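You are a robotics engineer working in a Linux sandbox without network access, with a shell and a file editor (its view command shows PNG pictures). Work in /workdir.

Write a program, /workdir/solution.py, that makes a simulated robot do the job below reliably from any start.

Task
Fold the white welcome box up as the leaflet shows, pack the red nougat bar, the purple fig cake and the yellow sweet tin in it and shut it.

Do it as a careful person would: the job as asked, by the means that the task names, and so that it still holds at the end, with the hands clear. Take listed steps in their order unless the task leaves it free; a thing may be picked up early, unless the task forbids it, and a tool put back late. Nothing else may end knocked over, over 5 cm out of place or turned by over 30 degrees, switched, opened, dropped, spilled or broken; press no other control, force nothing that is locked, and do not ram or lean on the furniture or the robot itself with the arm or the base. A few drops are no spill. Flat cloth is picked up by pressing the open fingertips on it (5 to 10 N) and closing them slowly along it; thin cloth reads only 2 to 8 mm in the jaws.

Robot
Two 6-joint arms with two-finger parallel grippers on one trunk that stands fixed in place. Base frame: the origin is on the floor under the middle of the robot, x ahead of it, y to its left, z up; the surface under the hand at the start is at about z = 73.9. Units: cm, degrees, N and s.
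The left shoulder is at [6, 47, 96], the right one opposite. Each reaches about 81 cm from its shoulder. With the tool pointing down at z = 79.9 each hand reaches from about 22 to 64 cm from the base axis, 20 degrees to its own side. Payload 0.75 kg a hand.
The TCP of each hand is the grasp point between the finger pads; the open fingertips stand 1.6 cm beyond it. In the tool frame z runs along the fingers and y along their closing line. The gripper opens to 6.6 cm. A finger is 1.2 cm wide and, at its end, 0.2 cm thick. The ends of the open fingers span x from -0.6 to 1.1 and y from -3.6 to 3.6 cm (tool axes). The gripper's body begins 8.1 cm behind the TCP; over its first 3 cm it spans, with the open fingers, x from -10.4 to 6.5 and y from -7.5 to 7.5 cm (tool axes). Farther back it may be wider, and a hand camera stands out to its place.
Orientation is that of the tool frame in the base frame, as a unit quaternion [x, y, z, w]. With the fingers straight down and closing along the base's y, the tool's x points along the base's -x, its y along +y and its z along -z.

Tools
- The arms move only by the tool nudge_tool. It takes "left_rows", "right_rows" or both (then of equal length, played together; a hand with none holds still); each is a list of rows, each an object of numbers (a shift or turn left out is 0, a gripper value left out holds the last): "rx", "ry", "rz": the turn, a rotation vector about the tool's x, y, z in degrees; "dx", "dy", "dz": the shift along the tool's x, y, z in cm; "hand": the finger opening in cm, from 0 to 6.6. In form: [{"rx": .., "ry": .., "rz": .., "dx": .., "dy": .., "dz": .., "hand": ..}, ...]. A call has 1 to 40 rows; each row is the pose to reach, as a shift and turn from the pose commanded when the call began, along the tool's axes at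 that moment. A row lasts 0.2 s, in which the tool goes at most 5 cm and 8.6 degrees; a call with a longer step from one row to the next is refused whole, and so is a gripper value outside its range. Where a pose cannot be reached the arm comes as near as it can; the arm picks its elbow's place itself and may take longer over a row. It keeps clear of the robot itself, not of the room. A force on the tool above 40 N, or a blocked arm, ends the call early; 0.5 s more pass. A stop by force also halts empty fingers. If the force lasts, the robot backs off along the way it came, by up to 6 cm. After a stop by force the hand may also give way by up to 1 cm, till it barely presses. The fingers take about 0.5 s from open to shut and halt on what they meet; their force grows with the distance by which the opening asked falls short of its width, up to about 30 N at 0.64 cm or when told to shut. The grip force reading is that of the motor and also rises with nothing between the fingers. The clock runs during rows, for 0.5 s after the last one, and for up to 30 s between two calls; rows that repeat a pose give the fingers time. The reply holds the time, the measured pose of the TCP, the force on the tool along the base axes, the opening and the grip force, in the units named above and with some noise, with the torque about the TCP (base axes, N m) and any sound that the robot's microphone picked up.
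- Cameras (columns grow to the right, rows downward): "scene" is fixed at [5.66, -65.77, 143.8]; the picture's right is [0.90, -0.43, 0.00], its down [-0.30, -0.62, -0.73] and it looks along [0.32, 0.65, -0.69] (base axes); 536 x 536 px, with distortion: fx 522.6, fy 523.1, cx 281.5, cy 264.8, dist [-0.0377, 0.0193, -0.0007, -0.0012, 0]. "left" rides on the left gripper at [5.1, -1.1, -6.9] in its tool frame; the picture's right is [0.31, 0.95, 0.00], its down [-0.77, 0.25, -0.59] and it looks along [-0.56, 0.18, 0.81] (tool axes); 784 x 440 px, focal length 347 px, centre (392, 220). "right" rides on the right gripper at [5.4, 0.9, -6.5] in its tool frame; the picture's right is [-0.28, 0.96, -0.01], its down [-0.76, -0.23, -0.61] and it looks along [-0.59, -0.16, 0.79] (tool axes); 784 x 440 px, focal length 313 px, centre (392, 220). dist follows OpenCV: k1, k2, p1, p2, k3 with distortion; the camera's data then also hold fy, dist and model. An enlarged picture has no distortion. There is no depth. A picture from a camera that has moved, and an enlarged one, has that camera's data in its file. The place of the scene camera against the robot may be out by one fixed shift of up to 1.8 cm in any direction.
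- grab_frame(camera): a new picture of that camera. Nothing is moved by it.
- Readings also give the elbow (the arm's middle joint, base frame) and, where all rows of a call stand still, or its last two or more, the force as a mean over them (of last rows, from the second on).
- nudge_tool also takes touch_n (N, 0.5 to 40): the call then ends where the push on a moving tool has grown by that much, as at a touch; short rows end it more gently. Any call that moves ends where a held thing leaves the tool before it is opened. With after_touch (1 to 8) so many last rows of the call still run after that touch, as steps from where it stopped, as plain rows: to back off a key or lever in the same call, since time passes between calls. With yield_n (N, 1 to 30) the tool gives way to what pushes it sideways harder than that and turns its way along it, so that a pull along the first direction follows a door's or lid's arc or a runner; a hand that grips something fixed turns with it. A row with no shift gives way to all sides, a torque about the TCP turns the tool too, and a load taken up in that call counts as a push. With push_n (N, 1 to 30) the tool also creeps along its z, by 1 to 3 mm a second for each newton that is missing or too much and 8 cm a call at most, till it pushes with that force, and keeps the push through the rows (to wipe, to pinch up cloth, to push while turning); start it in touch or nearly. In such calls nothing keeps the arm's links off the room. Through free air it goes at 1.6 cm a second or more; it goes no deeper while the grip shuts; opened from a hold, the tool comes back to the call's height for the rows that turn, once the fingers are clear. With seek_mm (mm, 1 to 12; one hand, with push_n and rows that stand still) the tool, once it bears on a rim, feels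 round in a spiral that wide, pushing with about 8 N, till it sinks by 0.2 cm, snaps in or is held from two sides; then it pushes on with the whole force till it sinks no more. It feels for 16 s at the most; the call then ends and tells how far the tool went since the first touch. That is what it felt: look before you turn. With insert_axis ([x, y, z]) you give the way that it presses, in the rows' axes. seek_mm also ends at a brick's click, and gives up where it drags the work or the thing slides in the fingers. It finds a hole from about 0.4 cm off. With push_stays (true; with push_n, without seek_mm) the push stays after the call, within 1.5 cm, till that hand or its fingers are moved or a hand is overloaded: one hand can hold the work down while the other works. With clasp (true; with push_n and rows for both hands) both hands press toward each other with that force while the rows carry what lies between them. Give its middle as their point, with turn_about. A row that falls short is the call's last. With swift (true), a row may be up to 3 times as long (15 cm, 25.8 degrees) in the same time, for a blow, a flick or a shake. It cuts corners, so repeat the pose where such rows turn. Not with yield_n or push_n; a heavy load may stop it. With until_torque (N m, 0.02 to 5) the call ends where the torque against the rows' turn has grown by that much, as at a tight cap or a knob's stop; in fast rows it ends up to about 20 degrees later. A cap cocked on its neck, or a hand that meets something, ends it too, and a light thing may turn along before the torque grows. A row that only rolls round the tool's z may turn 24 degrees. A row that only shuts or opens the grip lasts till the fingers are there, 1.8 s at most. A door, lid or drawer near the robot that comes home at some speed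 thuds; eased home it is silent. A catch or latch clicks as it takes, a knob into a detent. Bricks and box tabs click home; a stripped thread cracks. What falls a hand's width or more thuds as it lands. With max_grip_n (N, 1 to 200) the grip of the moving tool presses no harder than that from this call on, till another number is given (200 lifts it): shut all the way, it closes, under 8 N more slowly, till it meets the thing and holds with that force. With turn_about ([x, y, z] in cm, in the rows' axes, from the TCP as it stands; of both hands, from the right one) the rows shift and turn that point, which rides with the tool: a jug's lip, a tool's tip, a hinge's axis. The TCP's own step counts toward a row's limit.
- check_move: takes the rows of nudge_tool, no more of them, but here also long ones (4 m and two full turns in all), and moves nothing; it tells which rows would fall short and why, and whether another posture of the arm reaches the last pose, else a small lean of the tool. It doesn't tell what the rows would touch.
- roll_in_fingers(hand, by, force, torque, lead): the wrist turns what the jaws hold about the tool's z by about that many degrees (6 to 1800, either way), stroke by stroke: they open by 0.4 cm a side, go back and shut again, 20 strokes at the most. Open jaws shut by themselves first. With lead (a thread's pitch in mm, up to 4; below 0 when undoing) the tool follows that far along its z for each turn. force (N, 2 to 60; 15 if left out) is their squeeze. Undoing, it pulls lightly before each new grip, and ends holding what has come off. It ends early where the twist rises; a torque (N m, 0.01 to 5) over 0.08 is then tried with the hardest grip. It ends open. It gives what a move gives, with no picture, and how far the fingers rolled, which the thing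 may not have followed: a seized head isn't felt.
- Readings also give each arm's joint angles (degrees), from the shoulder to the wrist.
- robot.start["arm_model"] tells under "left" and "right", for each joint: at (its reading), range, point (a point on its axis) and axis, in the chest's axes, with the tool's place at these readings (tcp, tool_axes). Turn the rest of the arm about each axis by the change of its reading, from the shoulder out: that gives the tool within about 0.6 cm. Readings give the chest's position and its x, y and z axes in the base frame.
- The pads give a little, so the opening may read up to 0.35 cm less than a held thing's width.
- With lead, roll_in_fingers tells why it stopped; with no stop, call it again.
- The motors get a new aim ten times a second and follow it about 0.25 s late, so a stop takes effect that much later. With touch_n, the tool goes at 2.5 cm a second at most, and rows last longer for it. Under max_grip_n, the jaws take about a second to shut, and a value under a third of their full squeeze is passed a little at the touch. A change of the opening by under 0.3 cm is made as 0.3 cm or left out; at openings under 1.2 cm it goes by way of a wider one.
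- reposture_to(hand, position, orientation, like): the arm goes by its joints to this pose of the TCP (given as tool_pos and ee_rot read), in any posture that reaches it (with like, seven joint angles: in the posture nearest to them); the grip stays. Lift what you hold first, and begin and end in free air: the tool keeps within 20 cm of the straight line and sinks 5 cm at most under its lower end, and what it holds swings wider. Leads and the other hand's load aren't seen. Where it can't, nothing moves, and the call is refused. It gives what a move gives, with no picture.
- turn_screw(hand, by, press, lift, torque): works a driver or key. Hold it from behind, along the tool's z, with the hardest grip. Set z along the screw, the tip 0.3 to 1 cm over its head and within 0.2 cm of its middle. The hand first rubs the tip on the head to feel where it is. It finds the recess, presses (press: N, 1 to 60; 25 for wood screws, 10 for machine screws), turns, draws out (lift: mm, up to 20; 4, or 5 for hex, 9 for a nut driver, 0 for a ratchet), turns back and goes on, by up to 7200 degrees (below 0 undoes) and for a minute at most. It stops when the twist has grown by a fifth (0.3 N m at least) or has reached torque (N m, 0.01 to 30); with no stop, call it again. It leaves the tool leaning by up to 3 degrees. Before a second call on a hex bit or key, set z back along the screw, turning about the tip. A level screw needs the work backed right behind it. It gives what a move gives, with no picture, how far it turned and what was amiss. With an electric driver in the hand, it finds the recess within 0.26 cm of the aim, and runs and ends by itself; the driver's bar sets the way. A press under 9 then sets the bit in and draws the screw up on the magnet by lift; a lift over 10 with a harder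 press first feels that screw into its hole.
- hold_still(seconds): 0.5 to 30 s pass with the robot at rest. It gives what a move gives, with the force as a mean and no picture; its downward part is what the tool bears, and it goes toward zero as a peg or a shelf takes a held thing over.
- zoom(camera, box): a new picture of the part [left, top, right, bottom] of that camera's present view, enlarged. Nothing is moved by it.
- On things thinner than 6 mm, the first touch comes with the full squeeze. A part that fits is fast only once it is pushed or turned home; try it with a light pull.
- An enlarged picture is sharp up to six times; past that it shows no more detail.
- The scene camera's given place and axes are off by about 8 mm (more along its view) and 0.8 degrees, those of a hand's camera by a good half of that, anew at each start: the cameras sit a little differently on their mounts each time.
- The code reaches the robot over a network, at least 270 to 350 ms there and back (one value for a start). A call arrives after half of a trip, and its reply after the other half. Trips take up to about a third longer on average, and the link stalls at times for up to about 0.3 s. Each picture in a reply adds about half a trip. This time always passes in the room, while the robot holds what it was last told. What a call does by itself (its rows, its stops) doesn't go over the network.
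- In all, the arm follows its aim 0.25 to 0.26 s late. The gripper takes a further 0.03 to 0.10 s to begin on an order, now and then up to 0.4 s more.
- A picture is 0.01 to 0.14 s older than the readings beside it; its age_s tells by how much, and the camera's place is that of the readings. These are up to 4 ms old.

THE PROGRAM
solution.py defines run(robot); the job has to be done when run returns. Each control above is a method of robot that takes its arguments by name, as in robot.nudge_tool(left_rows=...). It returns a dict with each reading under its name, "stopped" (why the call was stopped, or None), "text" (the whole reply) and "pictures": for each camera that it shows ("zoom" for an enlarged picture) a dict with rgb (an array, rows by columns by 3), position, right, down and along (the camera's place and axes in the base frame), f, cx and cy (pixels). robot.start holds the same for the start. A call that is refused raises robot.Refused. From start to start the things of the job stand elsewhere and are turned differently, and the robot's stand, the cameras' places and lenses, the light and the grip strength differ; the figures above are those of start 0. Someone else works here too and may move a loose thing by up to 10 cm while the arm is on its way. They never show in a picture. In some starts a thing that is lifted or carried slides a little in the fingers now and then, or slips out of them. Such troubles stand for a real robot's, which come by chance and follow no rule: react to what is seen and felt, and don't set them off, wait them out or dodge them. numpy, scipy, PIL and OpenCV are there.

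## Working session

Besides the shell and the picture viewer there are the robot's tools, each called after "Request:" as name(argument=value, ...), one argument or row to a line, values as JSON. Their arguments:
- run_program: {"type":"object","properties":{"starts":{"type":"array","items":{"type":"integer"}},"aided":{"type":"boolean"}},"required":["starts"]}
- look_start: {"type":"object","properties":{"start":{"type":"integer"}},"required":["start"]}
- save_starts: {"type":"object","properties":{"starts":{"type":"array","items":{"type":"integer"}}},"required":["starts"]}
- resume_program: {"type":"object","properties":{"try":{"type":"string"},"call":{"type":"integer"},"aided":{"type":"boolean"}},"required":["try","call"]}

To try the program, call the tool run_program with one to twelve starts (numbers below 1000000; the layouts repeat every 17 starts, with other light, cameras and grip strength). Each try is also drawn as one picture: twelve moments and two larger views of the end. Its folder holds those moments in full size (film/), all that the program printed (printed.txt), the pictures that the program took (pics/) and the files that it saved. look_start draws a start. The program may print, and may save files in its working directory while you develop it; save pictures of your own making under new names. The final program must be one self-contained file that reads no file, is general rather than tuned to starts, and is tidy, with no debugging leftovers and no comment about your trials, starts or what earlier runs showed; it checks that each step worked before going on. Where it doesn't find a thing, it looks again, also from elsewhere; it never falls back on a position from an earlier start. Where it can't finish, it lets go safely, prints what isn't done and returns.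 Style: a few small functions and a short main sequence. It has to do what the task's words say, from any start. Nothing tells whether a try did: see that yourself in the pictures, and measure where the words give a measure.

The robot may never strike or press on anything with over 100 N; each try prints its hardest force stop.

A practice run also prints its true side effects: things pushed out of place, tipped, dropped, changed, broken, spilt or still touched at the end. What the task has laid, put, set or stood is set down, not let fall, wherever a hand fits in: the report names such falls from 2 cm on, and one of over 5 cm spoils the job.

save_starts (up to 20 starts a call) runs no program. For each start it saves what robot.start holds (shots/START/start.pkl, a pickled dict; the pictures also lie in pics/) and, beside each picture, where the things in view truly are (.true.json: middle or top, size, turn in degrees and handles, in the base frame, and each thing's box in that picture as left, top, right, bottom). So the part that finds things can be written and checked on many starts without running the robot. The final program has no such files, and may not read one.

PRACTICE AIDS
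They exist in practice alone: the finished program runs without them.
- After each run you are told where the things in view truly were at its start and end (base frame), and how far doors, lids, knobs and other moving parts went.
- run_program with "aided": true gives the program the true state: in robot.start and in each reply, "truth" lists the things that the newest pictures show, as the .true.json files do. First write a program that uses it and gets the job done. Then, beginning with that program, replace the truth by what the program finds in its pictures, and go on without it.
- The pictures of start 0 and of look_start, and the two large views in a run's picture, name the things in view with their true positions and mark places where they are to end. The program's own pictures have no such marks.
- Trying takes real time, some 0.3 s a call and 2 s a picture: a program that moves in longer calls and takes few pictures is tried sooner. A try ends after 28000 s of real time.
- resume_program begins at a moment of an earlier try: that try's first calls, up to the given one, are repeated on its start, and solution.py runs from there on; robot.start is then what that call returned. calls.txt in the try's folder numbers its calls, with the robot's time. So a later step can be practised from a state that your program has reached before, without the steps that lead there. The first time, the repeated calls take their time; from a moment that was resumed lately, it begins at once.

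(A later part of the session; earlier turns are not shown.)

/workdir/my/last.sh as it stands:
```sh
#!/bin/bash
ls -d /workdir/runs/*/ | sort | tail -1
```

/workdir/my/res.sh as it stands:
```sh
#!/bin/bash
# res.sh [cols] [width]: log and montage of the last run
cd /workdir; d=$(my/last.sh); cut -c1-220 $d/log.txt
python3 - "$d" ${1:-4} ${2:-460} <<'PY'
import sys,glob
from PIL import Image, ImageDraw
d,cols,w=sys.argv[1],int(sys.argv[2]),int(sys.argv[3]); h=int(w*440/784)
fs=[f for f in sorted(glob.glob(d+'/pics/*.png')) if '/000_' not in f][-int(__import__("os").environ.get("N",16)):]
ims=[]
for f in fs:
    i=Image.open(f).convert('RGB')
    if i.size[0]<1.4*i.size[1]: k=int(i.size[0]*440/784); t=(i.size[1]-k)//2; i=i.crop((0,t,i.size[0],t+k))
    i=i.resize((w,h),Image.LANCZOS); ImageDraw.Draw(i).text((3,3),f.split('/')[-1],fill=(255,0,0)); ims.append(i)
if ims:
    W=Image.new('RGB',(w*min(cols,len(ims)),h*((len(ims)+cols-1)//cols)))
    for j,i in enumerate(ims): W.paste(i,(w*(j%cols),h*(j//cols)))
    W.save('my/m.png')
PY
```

Request:
resume_program(
  try="061_start11",
  call=414,
  aided=true,
)

```text
start 11: the program ran to its end; ended at 984 s after 39 calls; force stops 0; side effects: none; picture: runs/062_start11/film.png
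truly, at the start (base frame, cm): white welcome box middle [31.9, -5.5, 73.8], turned -180.0 degrees; red nougat bar middle [23.4, 24.8, 74.6], turned -79.0 degrees; white welcome box inside top [31.9, -5.7, 74.0], turned -180.0 degrees; purple fig cake middle [32.1, 43.4, 74.7], turned -91.0 degrees; yellow sweet tin middle [33.0, 29.5, 74.7], turned 93.0 degrees; white welcome box left side middle [42.6, -5.5, 73.8], turned to -0.0 degrees (shut 90.0, open 0.0); white welcome box front wall middle [31.9, 5.7, 73.8], turned to -0.0 degrees (shut 90.0, open 0.0); white welcome box left front ear middle [42.6, 5.7, 73.8], turned to -0.0 degrees (shut 90.0, open 0.0); white welcome box wall top middle [31.9, 8.6, 73.8], turned to -0.0 degrees (shut 90.0, open 0.0); white welcome box back wall middle [31.9, -16.8, 73.8], turned to -0.0 degrees (shut 90.0, open 0.0); white welcome box right side middle [21.2, -5.5, 73.8], turned to -0.0 degrees (shut 90.0, open 0.0); white welcome box left back ear middle [42.6, -16.7, 73.8], turned to 0.0 degrees (shut 90.0, open 0.0); white welcome box inner wall middle [31.9, 11.4, 73.8], turned to -0.0 degrees (shut 90.0, open 0.0); white welcome box right front ear middle [21.2, 5.7, 73.8], turned to -0.0 degrees (shut 90.0, open 0.0); tennis ball middle [55.2, 31.5, 77.4], turned 118.0 degrees; white welcome box right back ear middle [21.2, -16.7, 73.8], turned to 0.0 degrees (shut 90.0, open 0.0)
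truly, at the end (base frame, cm): white welcome box middle [37.7, 3.0, 73.8], turned -179.0 degrees; red nougat bar middle [23.4, 24.8, 74.6], turned -79.0 degrees; white welcome box wall top middle [37.5, 11.4, 79.0], turned to 86.1 degrees (shut 90.0, open 0.0); white welcome box front wall middle [37.5, 11.7, 76.4], turned to 89.5 degrees (shut 90.0, open 0.0); white welcome box inner wall middle [37.5, 11.0, 76.5], turned to 93.1 degrees (shut 90.0, open 0.0); white welcome box back wall middle [37.9, -5.7, 76.4], turned to 87.7 degrees (shut 90.0, open 0.0); white welcome box lid middle [37.8, 2.3, 78.6], turned to 94.6 degrees (shut 90.0, open 0.0); white welcome box right side middle [29.6, 2.8, 76.4], turned to 90.4 degrees (shut 90.0, open 0.0); white welcome box right lid wing middle [30.2, 2.4, 76.6], turned to 95.0 degrees (shut 90.0, open 0.0); white welcome box left lid wing middle [45.3, 2.7, 76.6], turned to 94.8 degrees (shut 90.0, open 0.0); white welcome box left side middle [45.9, 3.2, 76.4], turned to 89.7 degrees (shut 90.0, open 0.0); tennis ball middle [55.2, 31.5, 77.4], turned 118.0 degrees; blue trinket dish middle [55.2, 31.5, 74.7], turned -62.0 degrees; box leaflet middle [68.8, -12.6, 87.0], turned -78.0 degrees
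truly, parts that move: white welcome box left side turns from 90 (shut) to 0 (open) degrees: -0 at the start, -0 to 89.7 on the way, 89.7 at the end; white welcome box front wall turns from 90 (shut) to 0 (open) degrees: -0 at the start, -0 to 90.4 on the way, 89.5 at the end; white welcome box left front ear turns from 90 (shut) to 0 (open) degrees: -0 at the start, -0 to 90 on the way, 89.6 at the end; white welcome box wall top turns from 90 (shut) to 0 (open) degrees: -0 at the start, -0 to 89.2 on the way, 86.1 at the end; white welcome box back wall turns from 90 (shut) to 0 (open) degrees: -0 at the start, -9.6 to 90.5 on the way, 87.7 at the end; white welcome box right side turns from 90 (shut) to 0 (open) degrees: -0 at the start, -0 to 91.5 on the way, 90.4 at the end; white welcome box left back ear turns from 90 (shut) to 0 (open) degrees: 0 at the start, 0 to 90.1 on the way, 89.6 at the end; white welcome box inner wall turns from 90 (shut) to 0 (open) degrees: -0 at the start, -0 to 93.6 on the way, 93.1 at the end
```

```bash
cd /workdir && N=12 my/res.sh 4 400 | grep -v TRUTH
```

```text
421 back=90.5 lid=34.0 flap=55.6 wing+=95.4 wing-=95.5 [37.7, 0.3, 73.9] -179.0 0 r [ 0.2  -2.68 13.76] lw 0.19
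425 back=90.5 lid=63.8 flap=55.6 wing+=95.4 wing-=95.5 [37.7, 0.6, 73.8] -179.0 0 r [0.25 0.69 9.92] lw 3.98
433 back=90.5 lid=70.2 flap=55.6 wing+=95.4 wing-=95.5 [37.7, 0.7, 73.8] -179.0 0 r [0.15 0.34 9.8 ] lw 5.98
436 back=90.5 lid=70.2 flap=55.6 wing+=95.4 wing-=95.5 [37.7, 0.7, 73.8] -179.0 0 r [ 0.09 -9.66  3.86] lw 5.98
   l tip [-0.2   6.44  9.36] err [-0.2   0.   -0.39] F [7.7, -10.7, -2.5] w 5.98 q [-50  36  77  -5  65 -53]
   r tip [ 0.09 -9.66  3.86] err [ 0.09 -0.26  0.26] F [-6.6, -4.1, 4.3] w 6.59 q [ 37  33 111  75  30  60]
439 back=86.8 lid=84.2 flap=101.5 wing+=95.1 wing-=95.5 [37.6, 0.5, 73.8] -179.0 0 r [-0.06 -9.48  3.81] lw 3.94
   l tip [-0.36  5.5   6.38] err [-0.36 -0.08 -0.23] F [0.8, 2.7, 4.7] w 3.94 q [-39  31 105 -69  31  11]
   r tip [-0.06 -9.48  3.81] err [-0.06 -0.08  0.21] F [-4.8, -5.8, 4.0] w 6.59 q [ 38  33 111  75  30  60]
442 back=87.7 lid=94.7 flap=85.1 wing+=94.8 wing-=95.1 [37.7, 3.0, 73.8] -179.0 0 r [-0.09 -9.44  3.83] lw 5.39
445 back=87.7 lid=94.6 flap=85.1 wing+=94.8 wing-=95.0 [37.7, 3.0, 73.8] -179.0 0 r [ -0.04 -11.52   5.82] lw 5.44
453 back=87.7 lid=94.6 flap=85.1 wing+=94.8 wing-=95.0 [37.7, 3.0, 73.8] -179.0 0 r [ -4.47 -20.15  17.21] lw 6.59
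```

View /workdir/my/m.png

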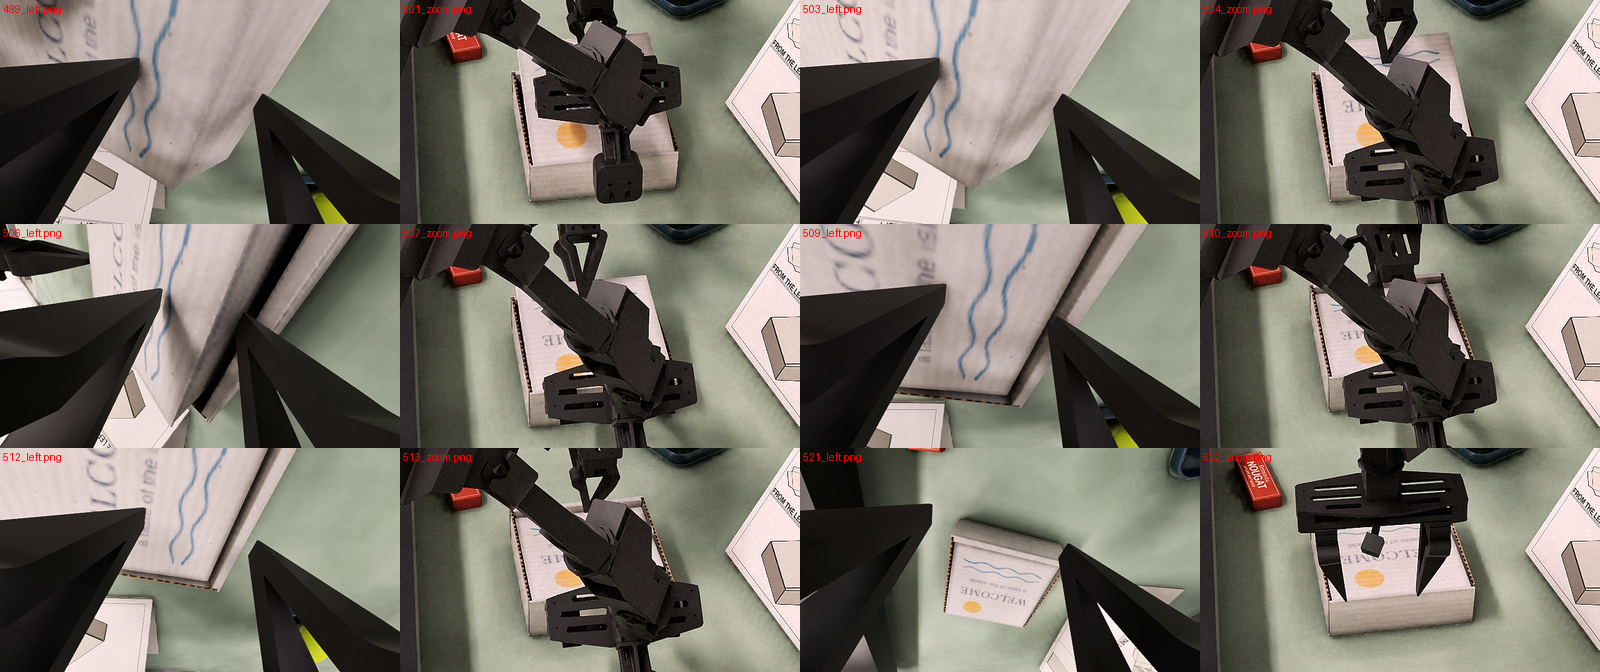

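```bash
cd /workdir && ls src my && wc -l src/*.py my/*.py
```

```text
my:
build.py
calan.py
calan2.py
calan3.py
calfit.pkl
calfit.py
comp.py
dev.py
dry.py
e1.py
e2.py
e3.py
e4.py
e5.py
e6.py
e7.py
env.py
go.sh
last.sh
lay.py
lib0.py
m.png
m2.png
mont.py
old_overfold.py
rect.py
res.sh
scenes0.png
scenes1.png
sil.py
tiles.py
tip.py
top.png
vis0.py

src:
a_geom.py
b_arm.py
c_box.py
d_see.py
f_fold.py
   83 src/a_geom.py
  258 src/b_arm.py
  112 src/c_box.py
  215 src/d_see.py
  211 src/f_fold.py
   10 my/build.py
   22 my/calan.py
   24 my/calan2.py
   12 my/calan3.py
   23 my/calfit.py
   17 my/comp.py
   88 my/dev.py
   62 my/dry.py
   23 my/e1.py
    6 my/e2.py
   52 my/e3.py
   24 my/e4.py
   24 my/e5.py
    9 my/e6.py
   27 my/e7.py
   10 my/env.py
   11 my/lay.py
  134 my/lib0.py
   12 my/mont.py
   36 my/old_overfold.py
   13 my/rect.py
   13 my/sil.py
    9 my/tiles.py
   11 my/tip.py
   99 my/vis0.py
 1650 total
```

```bash
cd /workdir && cat src/a_geom.py src/b_arm.py
```

```text
"""Fold the welcome box, pack the three sweets and shut it.  Units: cm, degrees, N."""
import re

import cv2
import numpy as np
from scipy.optimize import least_squares
from scipy.spatial.transform import Rotation

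HANDS = ('left', 'right')
UP = np.array([0, 0, 1.])
inv, norm = np.linalg.inv, np.linalg.norm


class Failed(Exception):
    """A step could not be done."""


# ---------------------------------------------------------------- geometry

def pose(R=np.eye(3), p=(0, 0, 0)):
    T = np.eye(4)
    T[:3, :3], T[:3, 3] = R, p
    return T


def rot(x=0., y=0., z=0.):
    """Rotation matrix of a rotation vector."""
    return cv2.Rodrigues(np.radians([x, y, z]).astype(float))[0]


def rotvec(R):
    return np.degrees(Rotation.from_matrix(R[:3, :3]).as_rotvec())


def twist(x):
    """Pose of a rotation vector and a shift."""
    return pose(rot(*x[:3]), x[3:6])


def unit(v):
    return np.asarray(v, float) / norm(v)


def sin(a):
    return np.sin(np.radians(a))


def cos(a):
    return np.cos(np.radians(a))


def atan2(y, x):
    return np.degrees(np.arctan2(y, x))


def acos(x):
    return np.degrees(np.arccos(np.clip(x, -1, 1)))


def wrap(a, period=360):
    return (a + period / 2) % period - period / 2


def apply(T, points):
    return np.asarray(points, float) @ T[:3, :3].T + T[:3, 3]


def shifted(T, by):
    return pose(T[:3, :3], T[:3, 3] + by)


def blend(A, B, t):
    turn = rotvec(A[:3, :3].T @ B[:3, :3])
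    return pose(A[:3, :3] @ rot(*t * turn), A[:3, 3] + t * (B[:3, 3] - A[:3, 3]))


def aim(along, camera):
    """Tool orientation with the fingers along one direction and the camera toward another."""
    z = unit(along)
    x = unit(np.asarray(camera) - z * np.dot(camera, z))
    return np.c_[x, np.cross(z, x), z]


# ---------------------------------------------------------------- arms

UPPER_ARM, FOREARM, WRIST_TO_TCP = np.array([5.955, 0, 30]), 30., 19.974
LINK_TO_TOOL = np.array([[0, 0, 1.], [0, 1, 0], [-1, 0, 0]])
TIP = np.array([0.25, 0, 1.6])                  # middle of the fingertips in the tool frame
OPEN = 6.6
COMPLIANCE = np.array([1.0, 0.2, 0.22, 0.7, 1.3, 4.])       # degrees per N m, joint by joint


def chain(q):
    """Joint axes, points on them and the tool pose, all relative to the shoulder."""
    upper = rot(z=q[0]) @ rot(y=q[1])
    fore = upper @ rot(y=q[2] - 90) @ rot(x=q[3])
    hand = fore @ rot(y=q[4]) @ rot(x=q[5])
    elbow = upper @ UPPER_ARM
    wrist = elbow + FOREARM * fore[:, 0]
    axes = np.array([UP, upper[:, 1], upper[:, 1], fore[:, 0], fore[:, 1], hand[:, 0]])
    points = np.array([0 * UP, 0 * UP, elbow, wrist, wrist, wrist])
    return axes, points, pose(hand @ LINK_TO_TOOL, wrist + WRIST_TO_TCP * hand[:, 0])


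def other_wrist(q):
    """The joint angles that give the same pose with the wrist bent the other way."""
    return np.r_[q[:3], wrap(q[3] + 180), -q[4], wrap(q[5] + 180)]


def solve_joints(T, near=np.zeros(6)):
    """Elbow-up joint angles for a tool pose relative to the shoulder."""
    w = T[:3, 3] - WRIST_TO_TCP * T[:3, 2]
    a, b, d = norm(UPPER_ARM), FOREARM, norm(w)
    crank = atan2(UPPER_ARM[0], UPPER_ARM[2])
    waist = atan2(w[1], w[0])
    shoulder = acos(w[2] / d) - acos((a * a + d * d - b * b) / (2 * a * d)) - crank
    elbow = 180 - acos((a * a + b * b - d * d) / (2 * a * b)) + crank
    M = (rot(z=waist) @ rot(y=shoulder + elbow - 90)).T @ T[:3, :3] @ LINK_TO_TOOL.T
    q = np.array([waist, shoulder, elbow, atan2(M[1, 0], -M[2, 0]), acos(M[0, 0]), atan2(M[0, 1], M[0, 2])])
    return q if abs(wrap(q[3] - near[3])) <= 90 else other_wrist(q)


def servo_offsets(q, push):
    """What to add to an aim against weight and a wanted push, and the joints' dead bands."""
    axes, points, tool = chain(q)
    elbow, wrist = points[2], points[3]

    def torque(at, force, joints):
        return np.sum(np.cross(at - points, force) * axes, 1) * (np.arange(6) < joints) / 100

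    weight = (torque(0.68 * elbow, -7.75 * UP, 2) + torque(0.38 * elbow + 0.62 * wrist, -7.15 * UP, 3)
              + torque(wrist + tool[:3, :3] @ [-1, 0, 8.5], -8.35 * UP, 6))
    load = torque(apply(tool, TIP), push, 6)
    sag = weight * [0, 0.139, 0.135, 0.5, 0.4, 0]
    band = np.array([0.03, 0.105 * abs(weight[1] - load[1]), 0.36, 0.15, 0.15, 0.05])
    return COMPLIANCE * load - sag, band


class Key:
    """A key frame of a hand: fingertip pose, opening, force to press with, cm per row and, if set, the joints."""

    def __init__(self, T, grip=None, push=(0, 0, 0), speed=None, q=None):
        self.T, self.grip, self.push, self.speed, self.q = T, grip, np.asarray(push, float), speed, q


class Arm:
    """One arm: its readings, its calibration and the pose last commanded."""

    def __init__(self, name, start):
        model = start['arm_model'][name]
        self.name = name
        self.shoulder = np.round(np.add(start['chest position'], model['point'][1]), 1)
        self.limits = np.delete(model['range'], 2, 0)
        self.errors = np.zeros(15)              # joint zeros, shoulder shift, tool turn and shift
        self.tip = TIP.copy()
        self.read(start)
        self.mount = inv(self.tool) @ camera_pose(start['pictures'][name])
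        self.command, self.direction = self.tool, np.zeros(6)
        self.goal, self.grip, self.push = self.q, self.width, np.zeros(3)

    def read(self, reply):
        self.tool = pose(Rotation.from_quat(reply[self.name + '_ee_rot']).as_matrix(),
                         reply[self.name + '_tool_pos'])
        roll = reply[self.name + '_joint angles'][4] * (-1 if self.name == 'left' else 1)      # the left reads mirrored
        self.q = solve_joints(shifted(self.tool, -self.shoulder), [0, 0, 0, roll])
        self.width = reply[self.name + '_grip_width']

    def true_tool(self, q, errors=None):
        e = self.errors if errors is None else errors
        return shifted(chain(q + e[:6])[2] @ twist(e[9:]), self.shoulder + e[6:9])

    def tip_pose(self, q=None):
        return self.true_tool(self.q if q is None else q) @ pose(p=self.tip)

    def camera(self):
        return self.true_tool(self.q) @ self.mount

    @property
    def target(self):
        return self.tip_pose(self.goal)

    def joints_for(self, T, near=np.zeros(6)):
        e = self.errors
        tool = shifted(T @ pose(p=-self.tip) @ inv(twist(e[9:])), -self.shoulder - e[6:9])
        return solve_joints(tool, near) - e[:6]

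    def room(self, q):
        """How far the joints are from their limits and the arm from being stretched out."""
        return min((q - self.limits[:, 0]).min(), (self.limits[:, 1] - q).min(), q[2] - 14)

    def posture_for(self, poses):
        """The joint angles at the first pose from which the arm follows the others best, and the room left."""
        def room(q):
            least = 12 if q[4] > 0 else 7        # a wrist bent downward is preferred
            for T in poses:
                q = self.joints_for(T, q)
                least = min(least, self.room(q) + np.sign(q[4]) / 10)
            return least

        q = self.joints_for(poses[0])
        return max(((k, room(k)) for k in (q, other_wrist(q))), key=lambda option: option[1])

    def reaches(self, *poses):
        return self.posture_for(poses)[1] > 4

    def way(self, state, key, n):
        """n rows of (joints, push, opening) from such a state to a key frame."""
        (q, push, grip), start, rows = state, self.tip_pose(state[0]), []
        for t in np.arange(1, n + 1) / n:
            T = blend(start, key.T, t)
            if key.q is None:
                q = self.joints_for(T, q)
            else:
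                q = self.slide_to(state[0] + t * (key.q - state[0]), T[:3, 3])
            rows.append((q, push + t * (key.push - push), grip if key.grip is None else grip + t * (key.grip - grip)))
        return rows

    def slide_to(self, q, point):
        """Bring the fingertips to a point with the wrist held stiff."""
        for _ in range(4):
            axes, points, tool = chain(q)
            J = np.radians(np.cross(axes[:3], tool[:3, 3] - points[:3])).T
            q = q + np.r_[np.linalg.solve(J.T @ J + 1e-3 * np.eye(3), J.T @ (point - self.tip_pose(q)[:3, 3])), 0, 0, 0]
        return q

    def rows_needed(self, state, key, speed):
        probe = [state[0]] + [q for q, _, _ in self.way(state, key, 4)]
        steps = [(inv(self.tip_pose(a)) @ self.tip_pose(b), abs(b - a).max()) for a, b in zip(probe, probe[1:])]
        return int(0.99 + 4 * max(max(norm(D[:3, 3]) / speed, norm(rotvec(D)) / min(7, 2 + 3 * speed), turn / 12, 0.1)
                                  for D, turn in steps))

    def aim_at(self, q, push, trim=0):
        """The pose to command so that the soft joints come to rest at q."""
        self.direction = np.clip(self.direction + (q - self.goal) / 0.1, -1, 1)
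        self.goal, self.push = q, push
        offset, band = servo_offsets(q, push)
        return shifted(chain(q + offset + band * self.direction + trim)[2], self.shoulder)


class Rig:
    """Both arms and the cameras."""

    def __init__(self, robot):
        self.robot = robot
        self.arms = {h: Arm(h, robot.start) for h in HANDS}
        for arm in self.arms.values():
            self.anchor(arm, arm.tool)

    def read(self, reply):
        self.reply = reply
        for arm in self.arms.values():
            arm.read(reply)

    def anchor(self, arm, T):
        """Command a pose outright, so that later shifts count from a known one."""
        arm.command = T
        self.read(self.robot.reposture_to(hand=arm.name, position=T[:3, 3].tolist(),
                                          orientation=Rotation.from_matrix(T[:3, :3]).as_quat().tolist()))

    def picture(self, camera):
        return self.robot.grab_frame(camera=camera)['pictures'][camera]

    def move(self, speed=2., rest=1, options={}, **keys):
        """Take the fingertips through key frames in straight lines, the hands in step."""
        keys = {h: [k if isinstance(k, Key) else Key(k) for k in (ks if isinstance(ks, list) else [ks])]
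                for h, ks in keys.items()}
        plan = {h: [(self.arms[h].goal, self.arms[h].push, self.arms[h].grip)] for h in keys}
        for i in range(max(map(len, keys.values()))):
            now = {h: ks[min(i, len(ks) - 1)] for h, ks in keys.items()}
            n = max(self.arms[h].rows_needed(plan[h][-1], key, key.speed or speed) for h, key in now.items())
            for h, key in now.items():
                plan[h] += self.arms[h].way(plan[h][-1], key, n)
        for h in keys:
            if min(self.arms[h].room(q) for q, _, _ in plan[h][1:]) < 1.5:
                raise Failed(f'the {h} arm cannot reach a pose')
        self.send({h: [(self.arms[h].aim_at(q, push), grip) for q, push, grip in rows[1:] + rows[-1:] * rest]
                   for h, rows in plan.items()}, options)

    def travel(self, hand, poses, grip, height):
        """Go up to a height, across and down to the first of some poses, in a posture that suits them all."""
        arm = self.arms[hand]
        start, end = (shifted(T, max(height - T[2, 3], 0) * UP) for T in (arm.target, poses[0]))
        q = arm.posture_for([end, blend(end, poses[0], 0.5), *poses])[0]
        self.move(**{hand: [start, Key(end, grip, speed=4, q=q), poses[0]]})

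    def send(self, rows, options={}):
        """Play rows of (commanded pose, opening)."""
        hands, played, last = list(rows), [], [self.arms[h].command for h in rows]
        for row in zip(*rows.values()):
            steps = [inv(A) @ B for A, (B, _) in zip(last, row)]
            n = 1 + int(max(max(norm(D[:3, 3]) / 4.9, norm(rotvec(D)) / 7.8) for D in steps))
            played += [[(blend(A, B, (i + 1) / n), grip) for A, (B, grip) in zip(last, row)] for i in range(n)]
            last = [T for T, _ in row]
        while played:
            played = played[self.play(hands, played[:40], options):]

    def play(self, hands, rows, options):
        """One call with as many of the rows as fit into it; returns how many of them are done."""
        arms, call = [self.arms[h] for h in hands], {h + '_rows': [] for h in hands}
        for row in rows:
            steps = [inv(arm.command) @ T for arm, (T, _) in zip(arms, row)]
            if max(norm(rotvec(D)) for D in steps) > 80:
                break
            for h, D, (_, grip) in zip(hands, steps, row):
                values = map(float, [*D[:3, 3], *rotvec(D), np.clip(grip, 0, OPEN)])
                call[h + '_rows'].append(dict(zip(('dx', 'dy', 'dz', 'rx', 'ry', 'rz', 'hand'), values)))
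        reply = self.robot.nudge_tool(**call, **options)
        self.read(reply)
        reason = reply['stopped']
        if reason and 'left the tool' not in reason:
            for arm in self.arms.values():
                self.anchor(arm, arm.aim_at(arm.q, np.zeros(3)))
            raise Failed(reason)
        done = int(re.search(r'row (\d+)', reason)[1]) if reason else len(call[hands[0] + '_rows'])
        for arm, (T, grip) in zip(arms, rows[done - 1]):
            arm.command, arm.grip = T, grip
            if any(key.startswith(arm.name + ' hand out of reach') for key in reply):
                log('   !! out of reach', arm.name, [v for k, v in reply.items() if 'out of reach' in k])  # DEV
                self.anchor(arm, arm.aim_at(arm.q, np.zeros(3)))
            elif reason:
                self.anchor(arm, T)
        return done

    def settle(self, *hands, within=0.12):
        """Trim the aims until the fingertips rest where they were sent."""
        arms, trim = [self.arms[h] for h in hands], {h: np.zeros(6) for h in hands}
        for _ in range(3):
            rows = {}
            for arm in arms:
                if norm((arm.tip_pose() - arm.tip_pose(arm.goal))[:3, 3]) > within:
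                    miss = arm.goal - arm.q
                    miss[abs(miss) < 0.08] = 0
                    back = miss * arm.direction < 0
                    trim[arm.name] = np.where(back, 0, trim[arm.name] + 0.9 * np.clip(miss, -0.8, 0.8))
                    arm.direction = np.where(miss != 0, np.sign(miss), arm.direction)
                    rows[arm.name] = [(arm.aim_at(arm.goal, arm.push, trim[arm.name]), arm.grip)] * 2
            if not rows:
                return
            self.send(rows)
```

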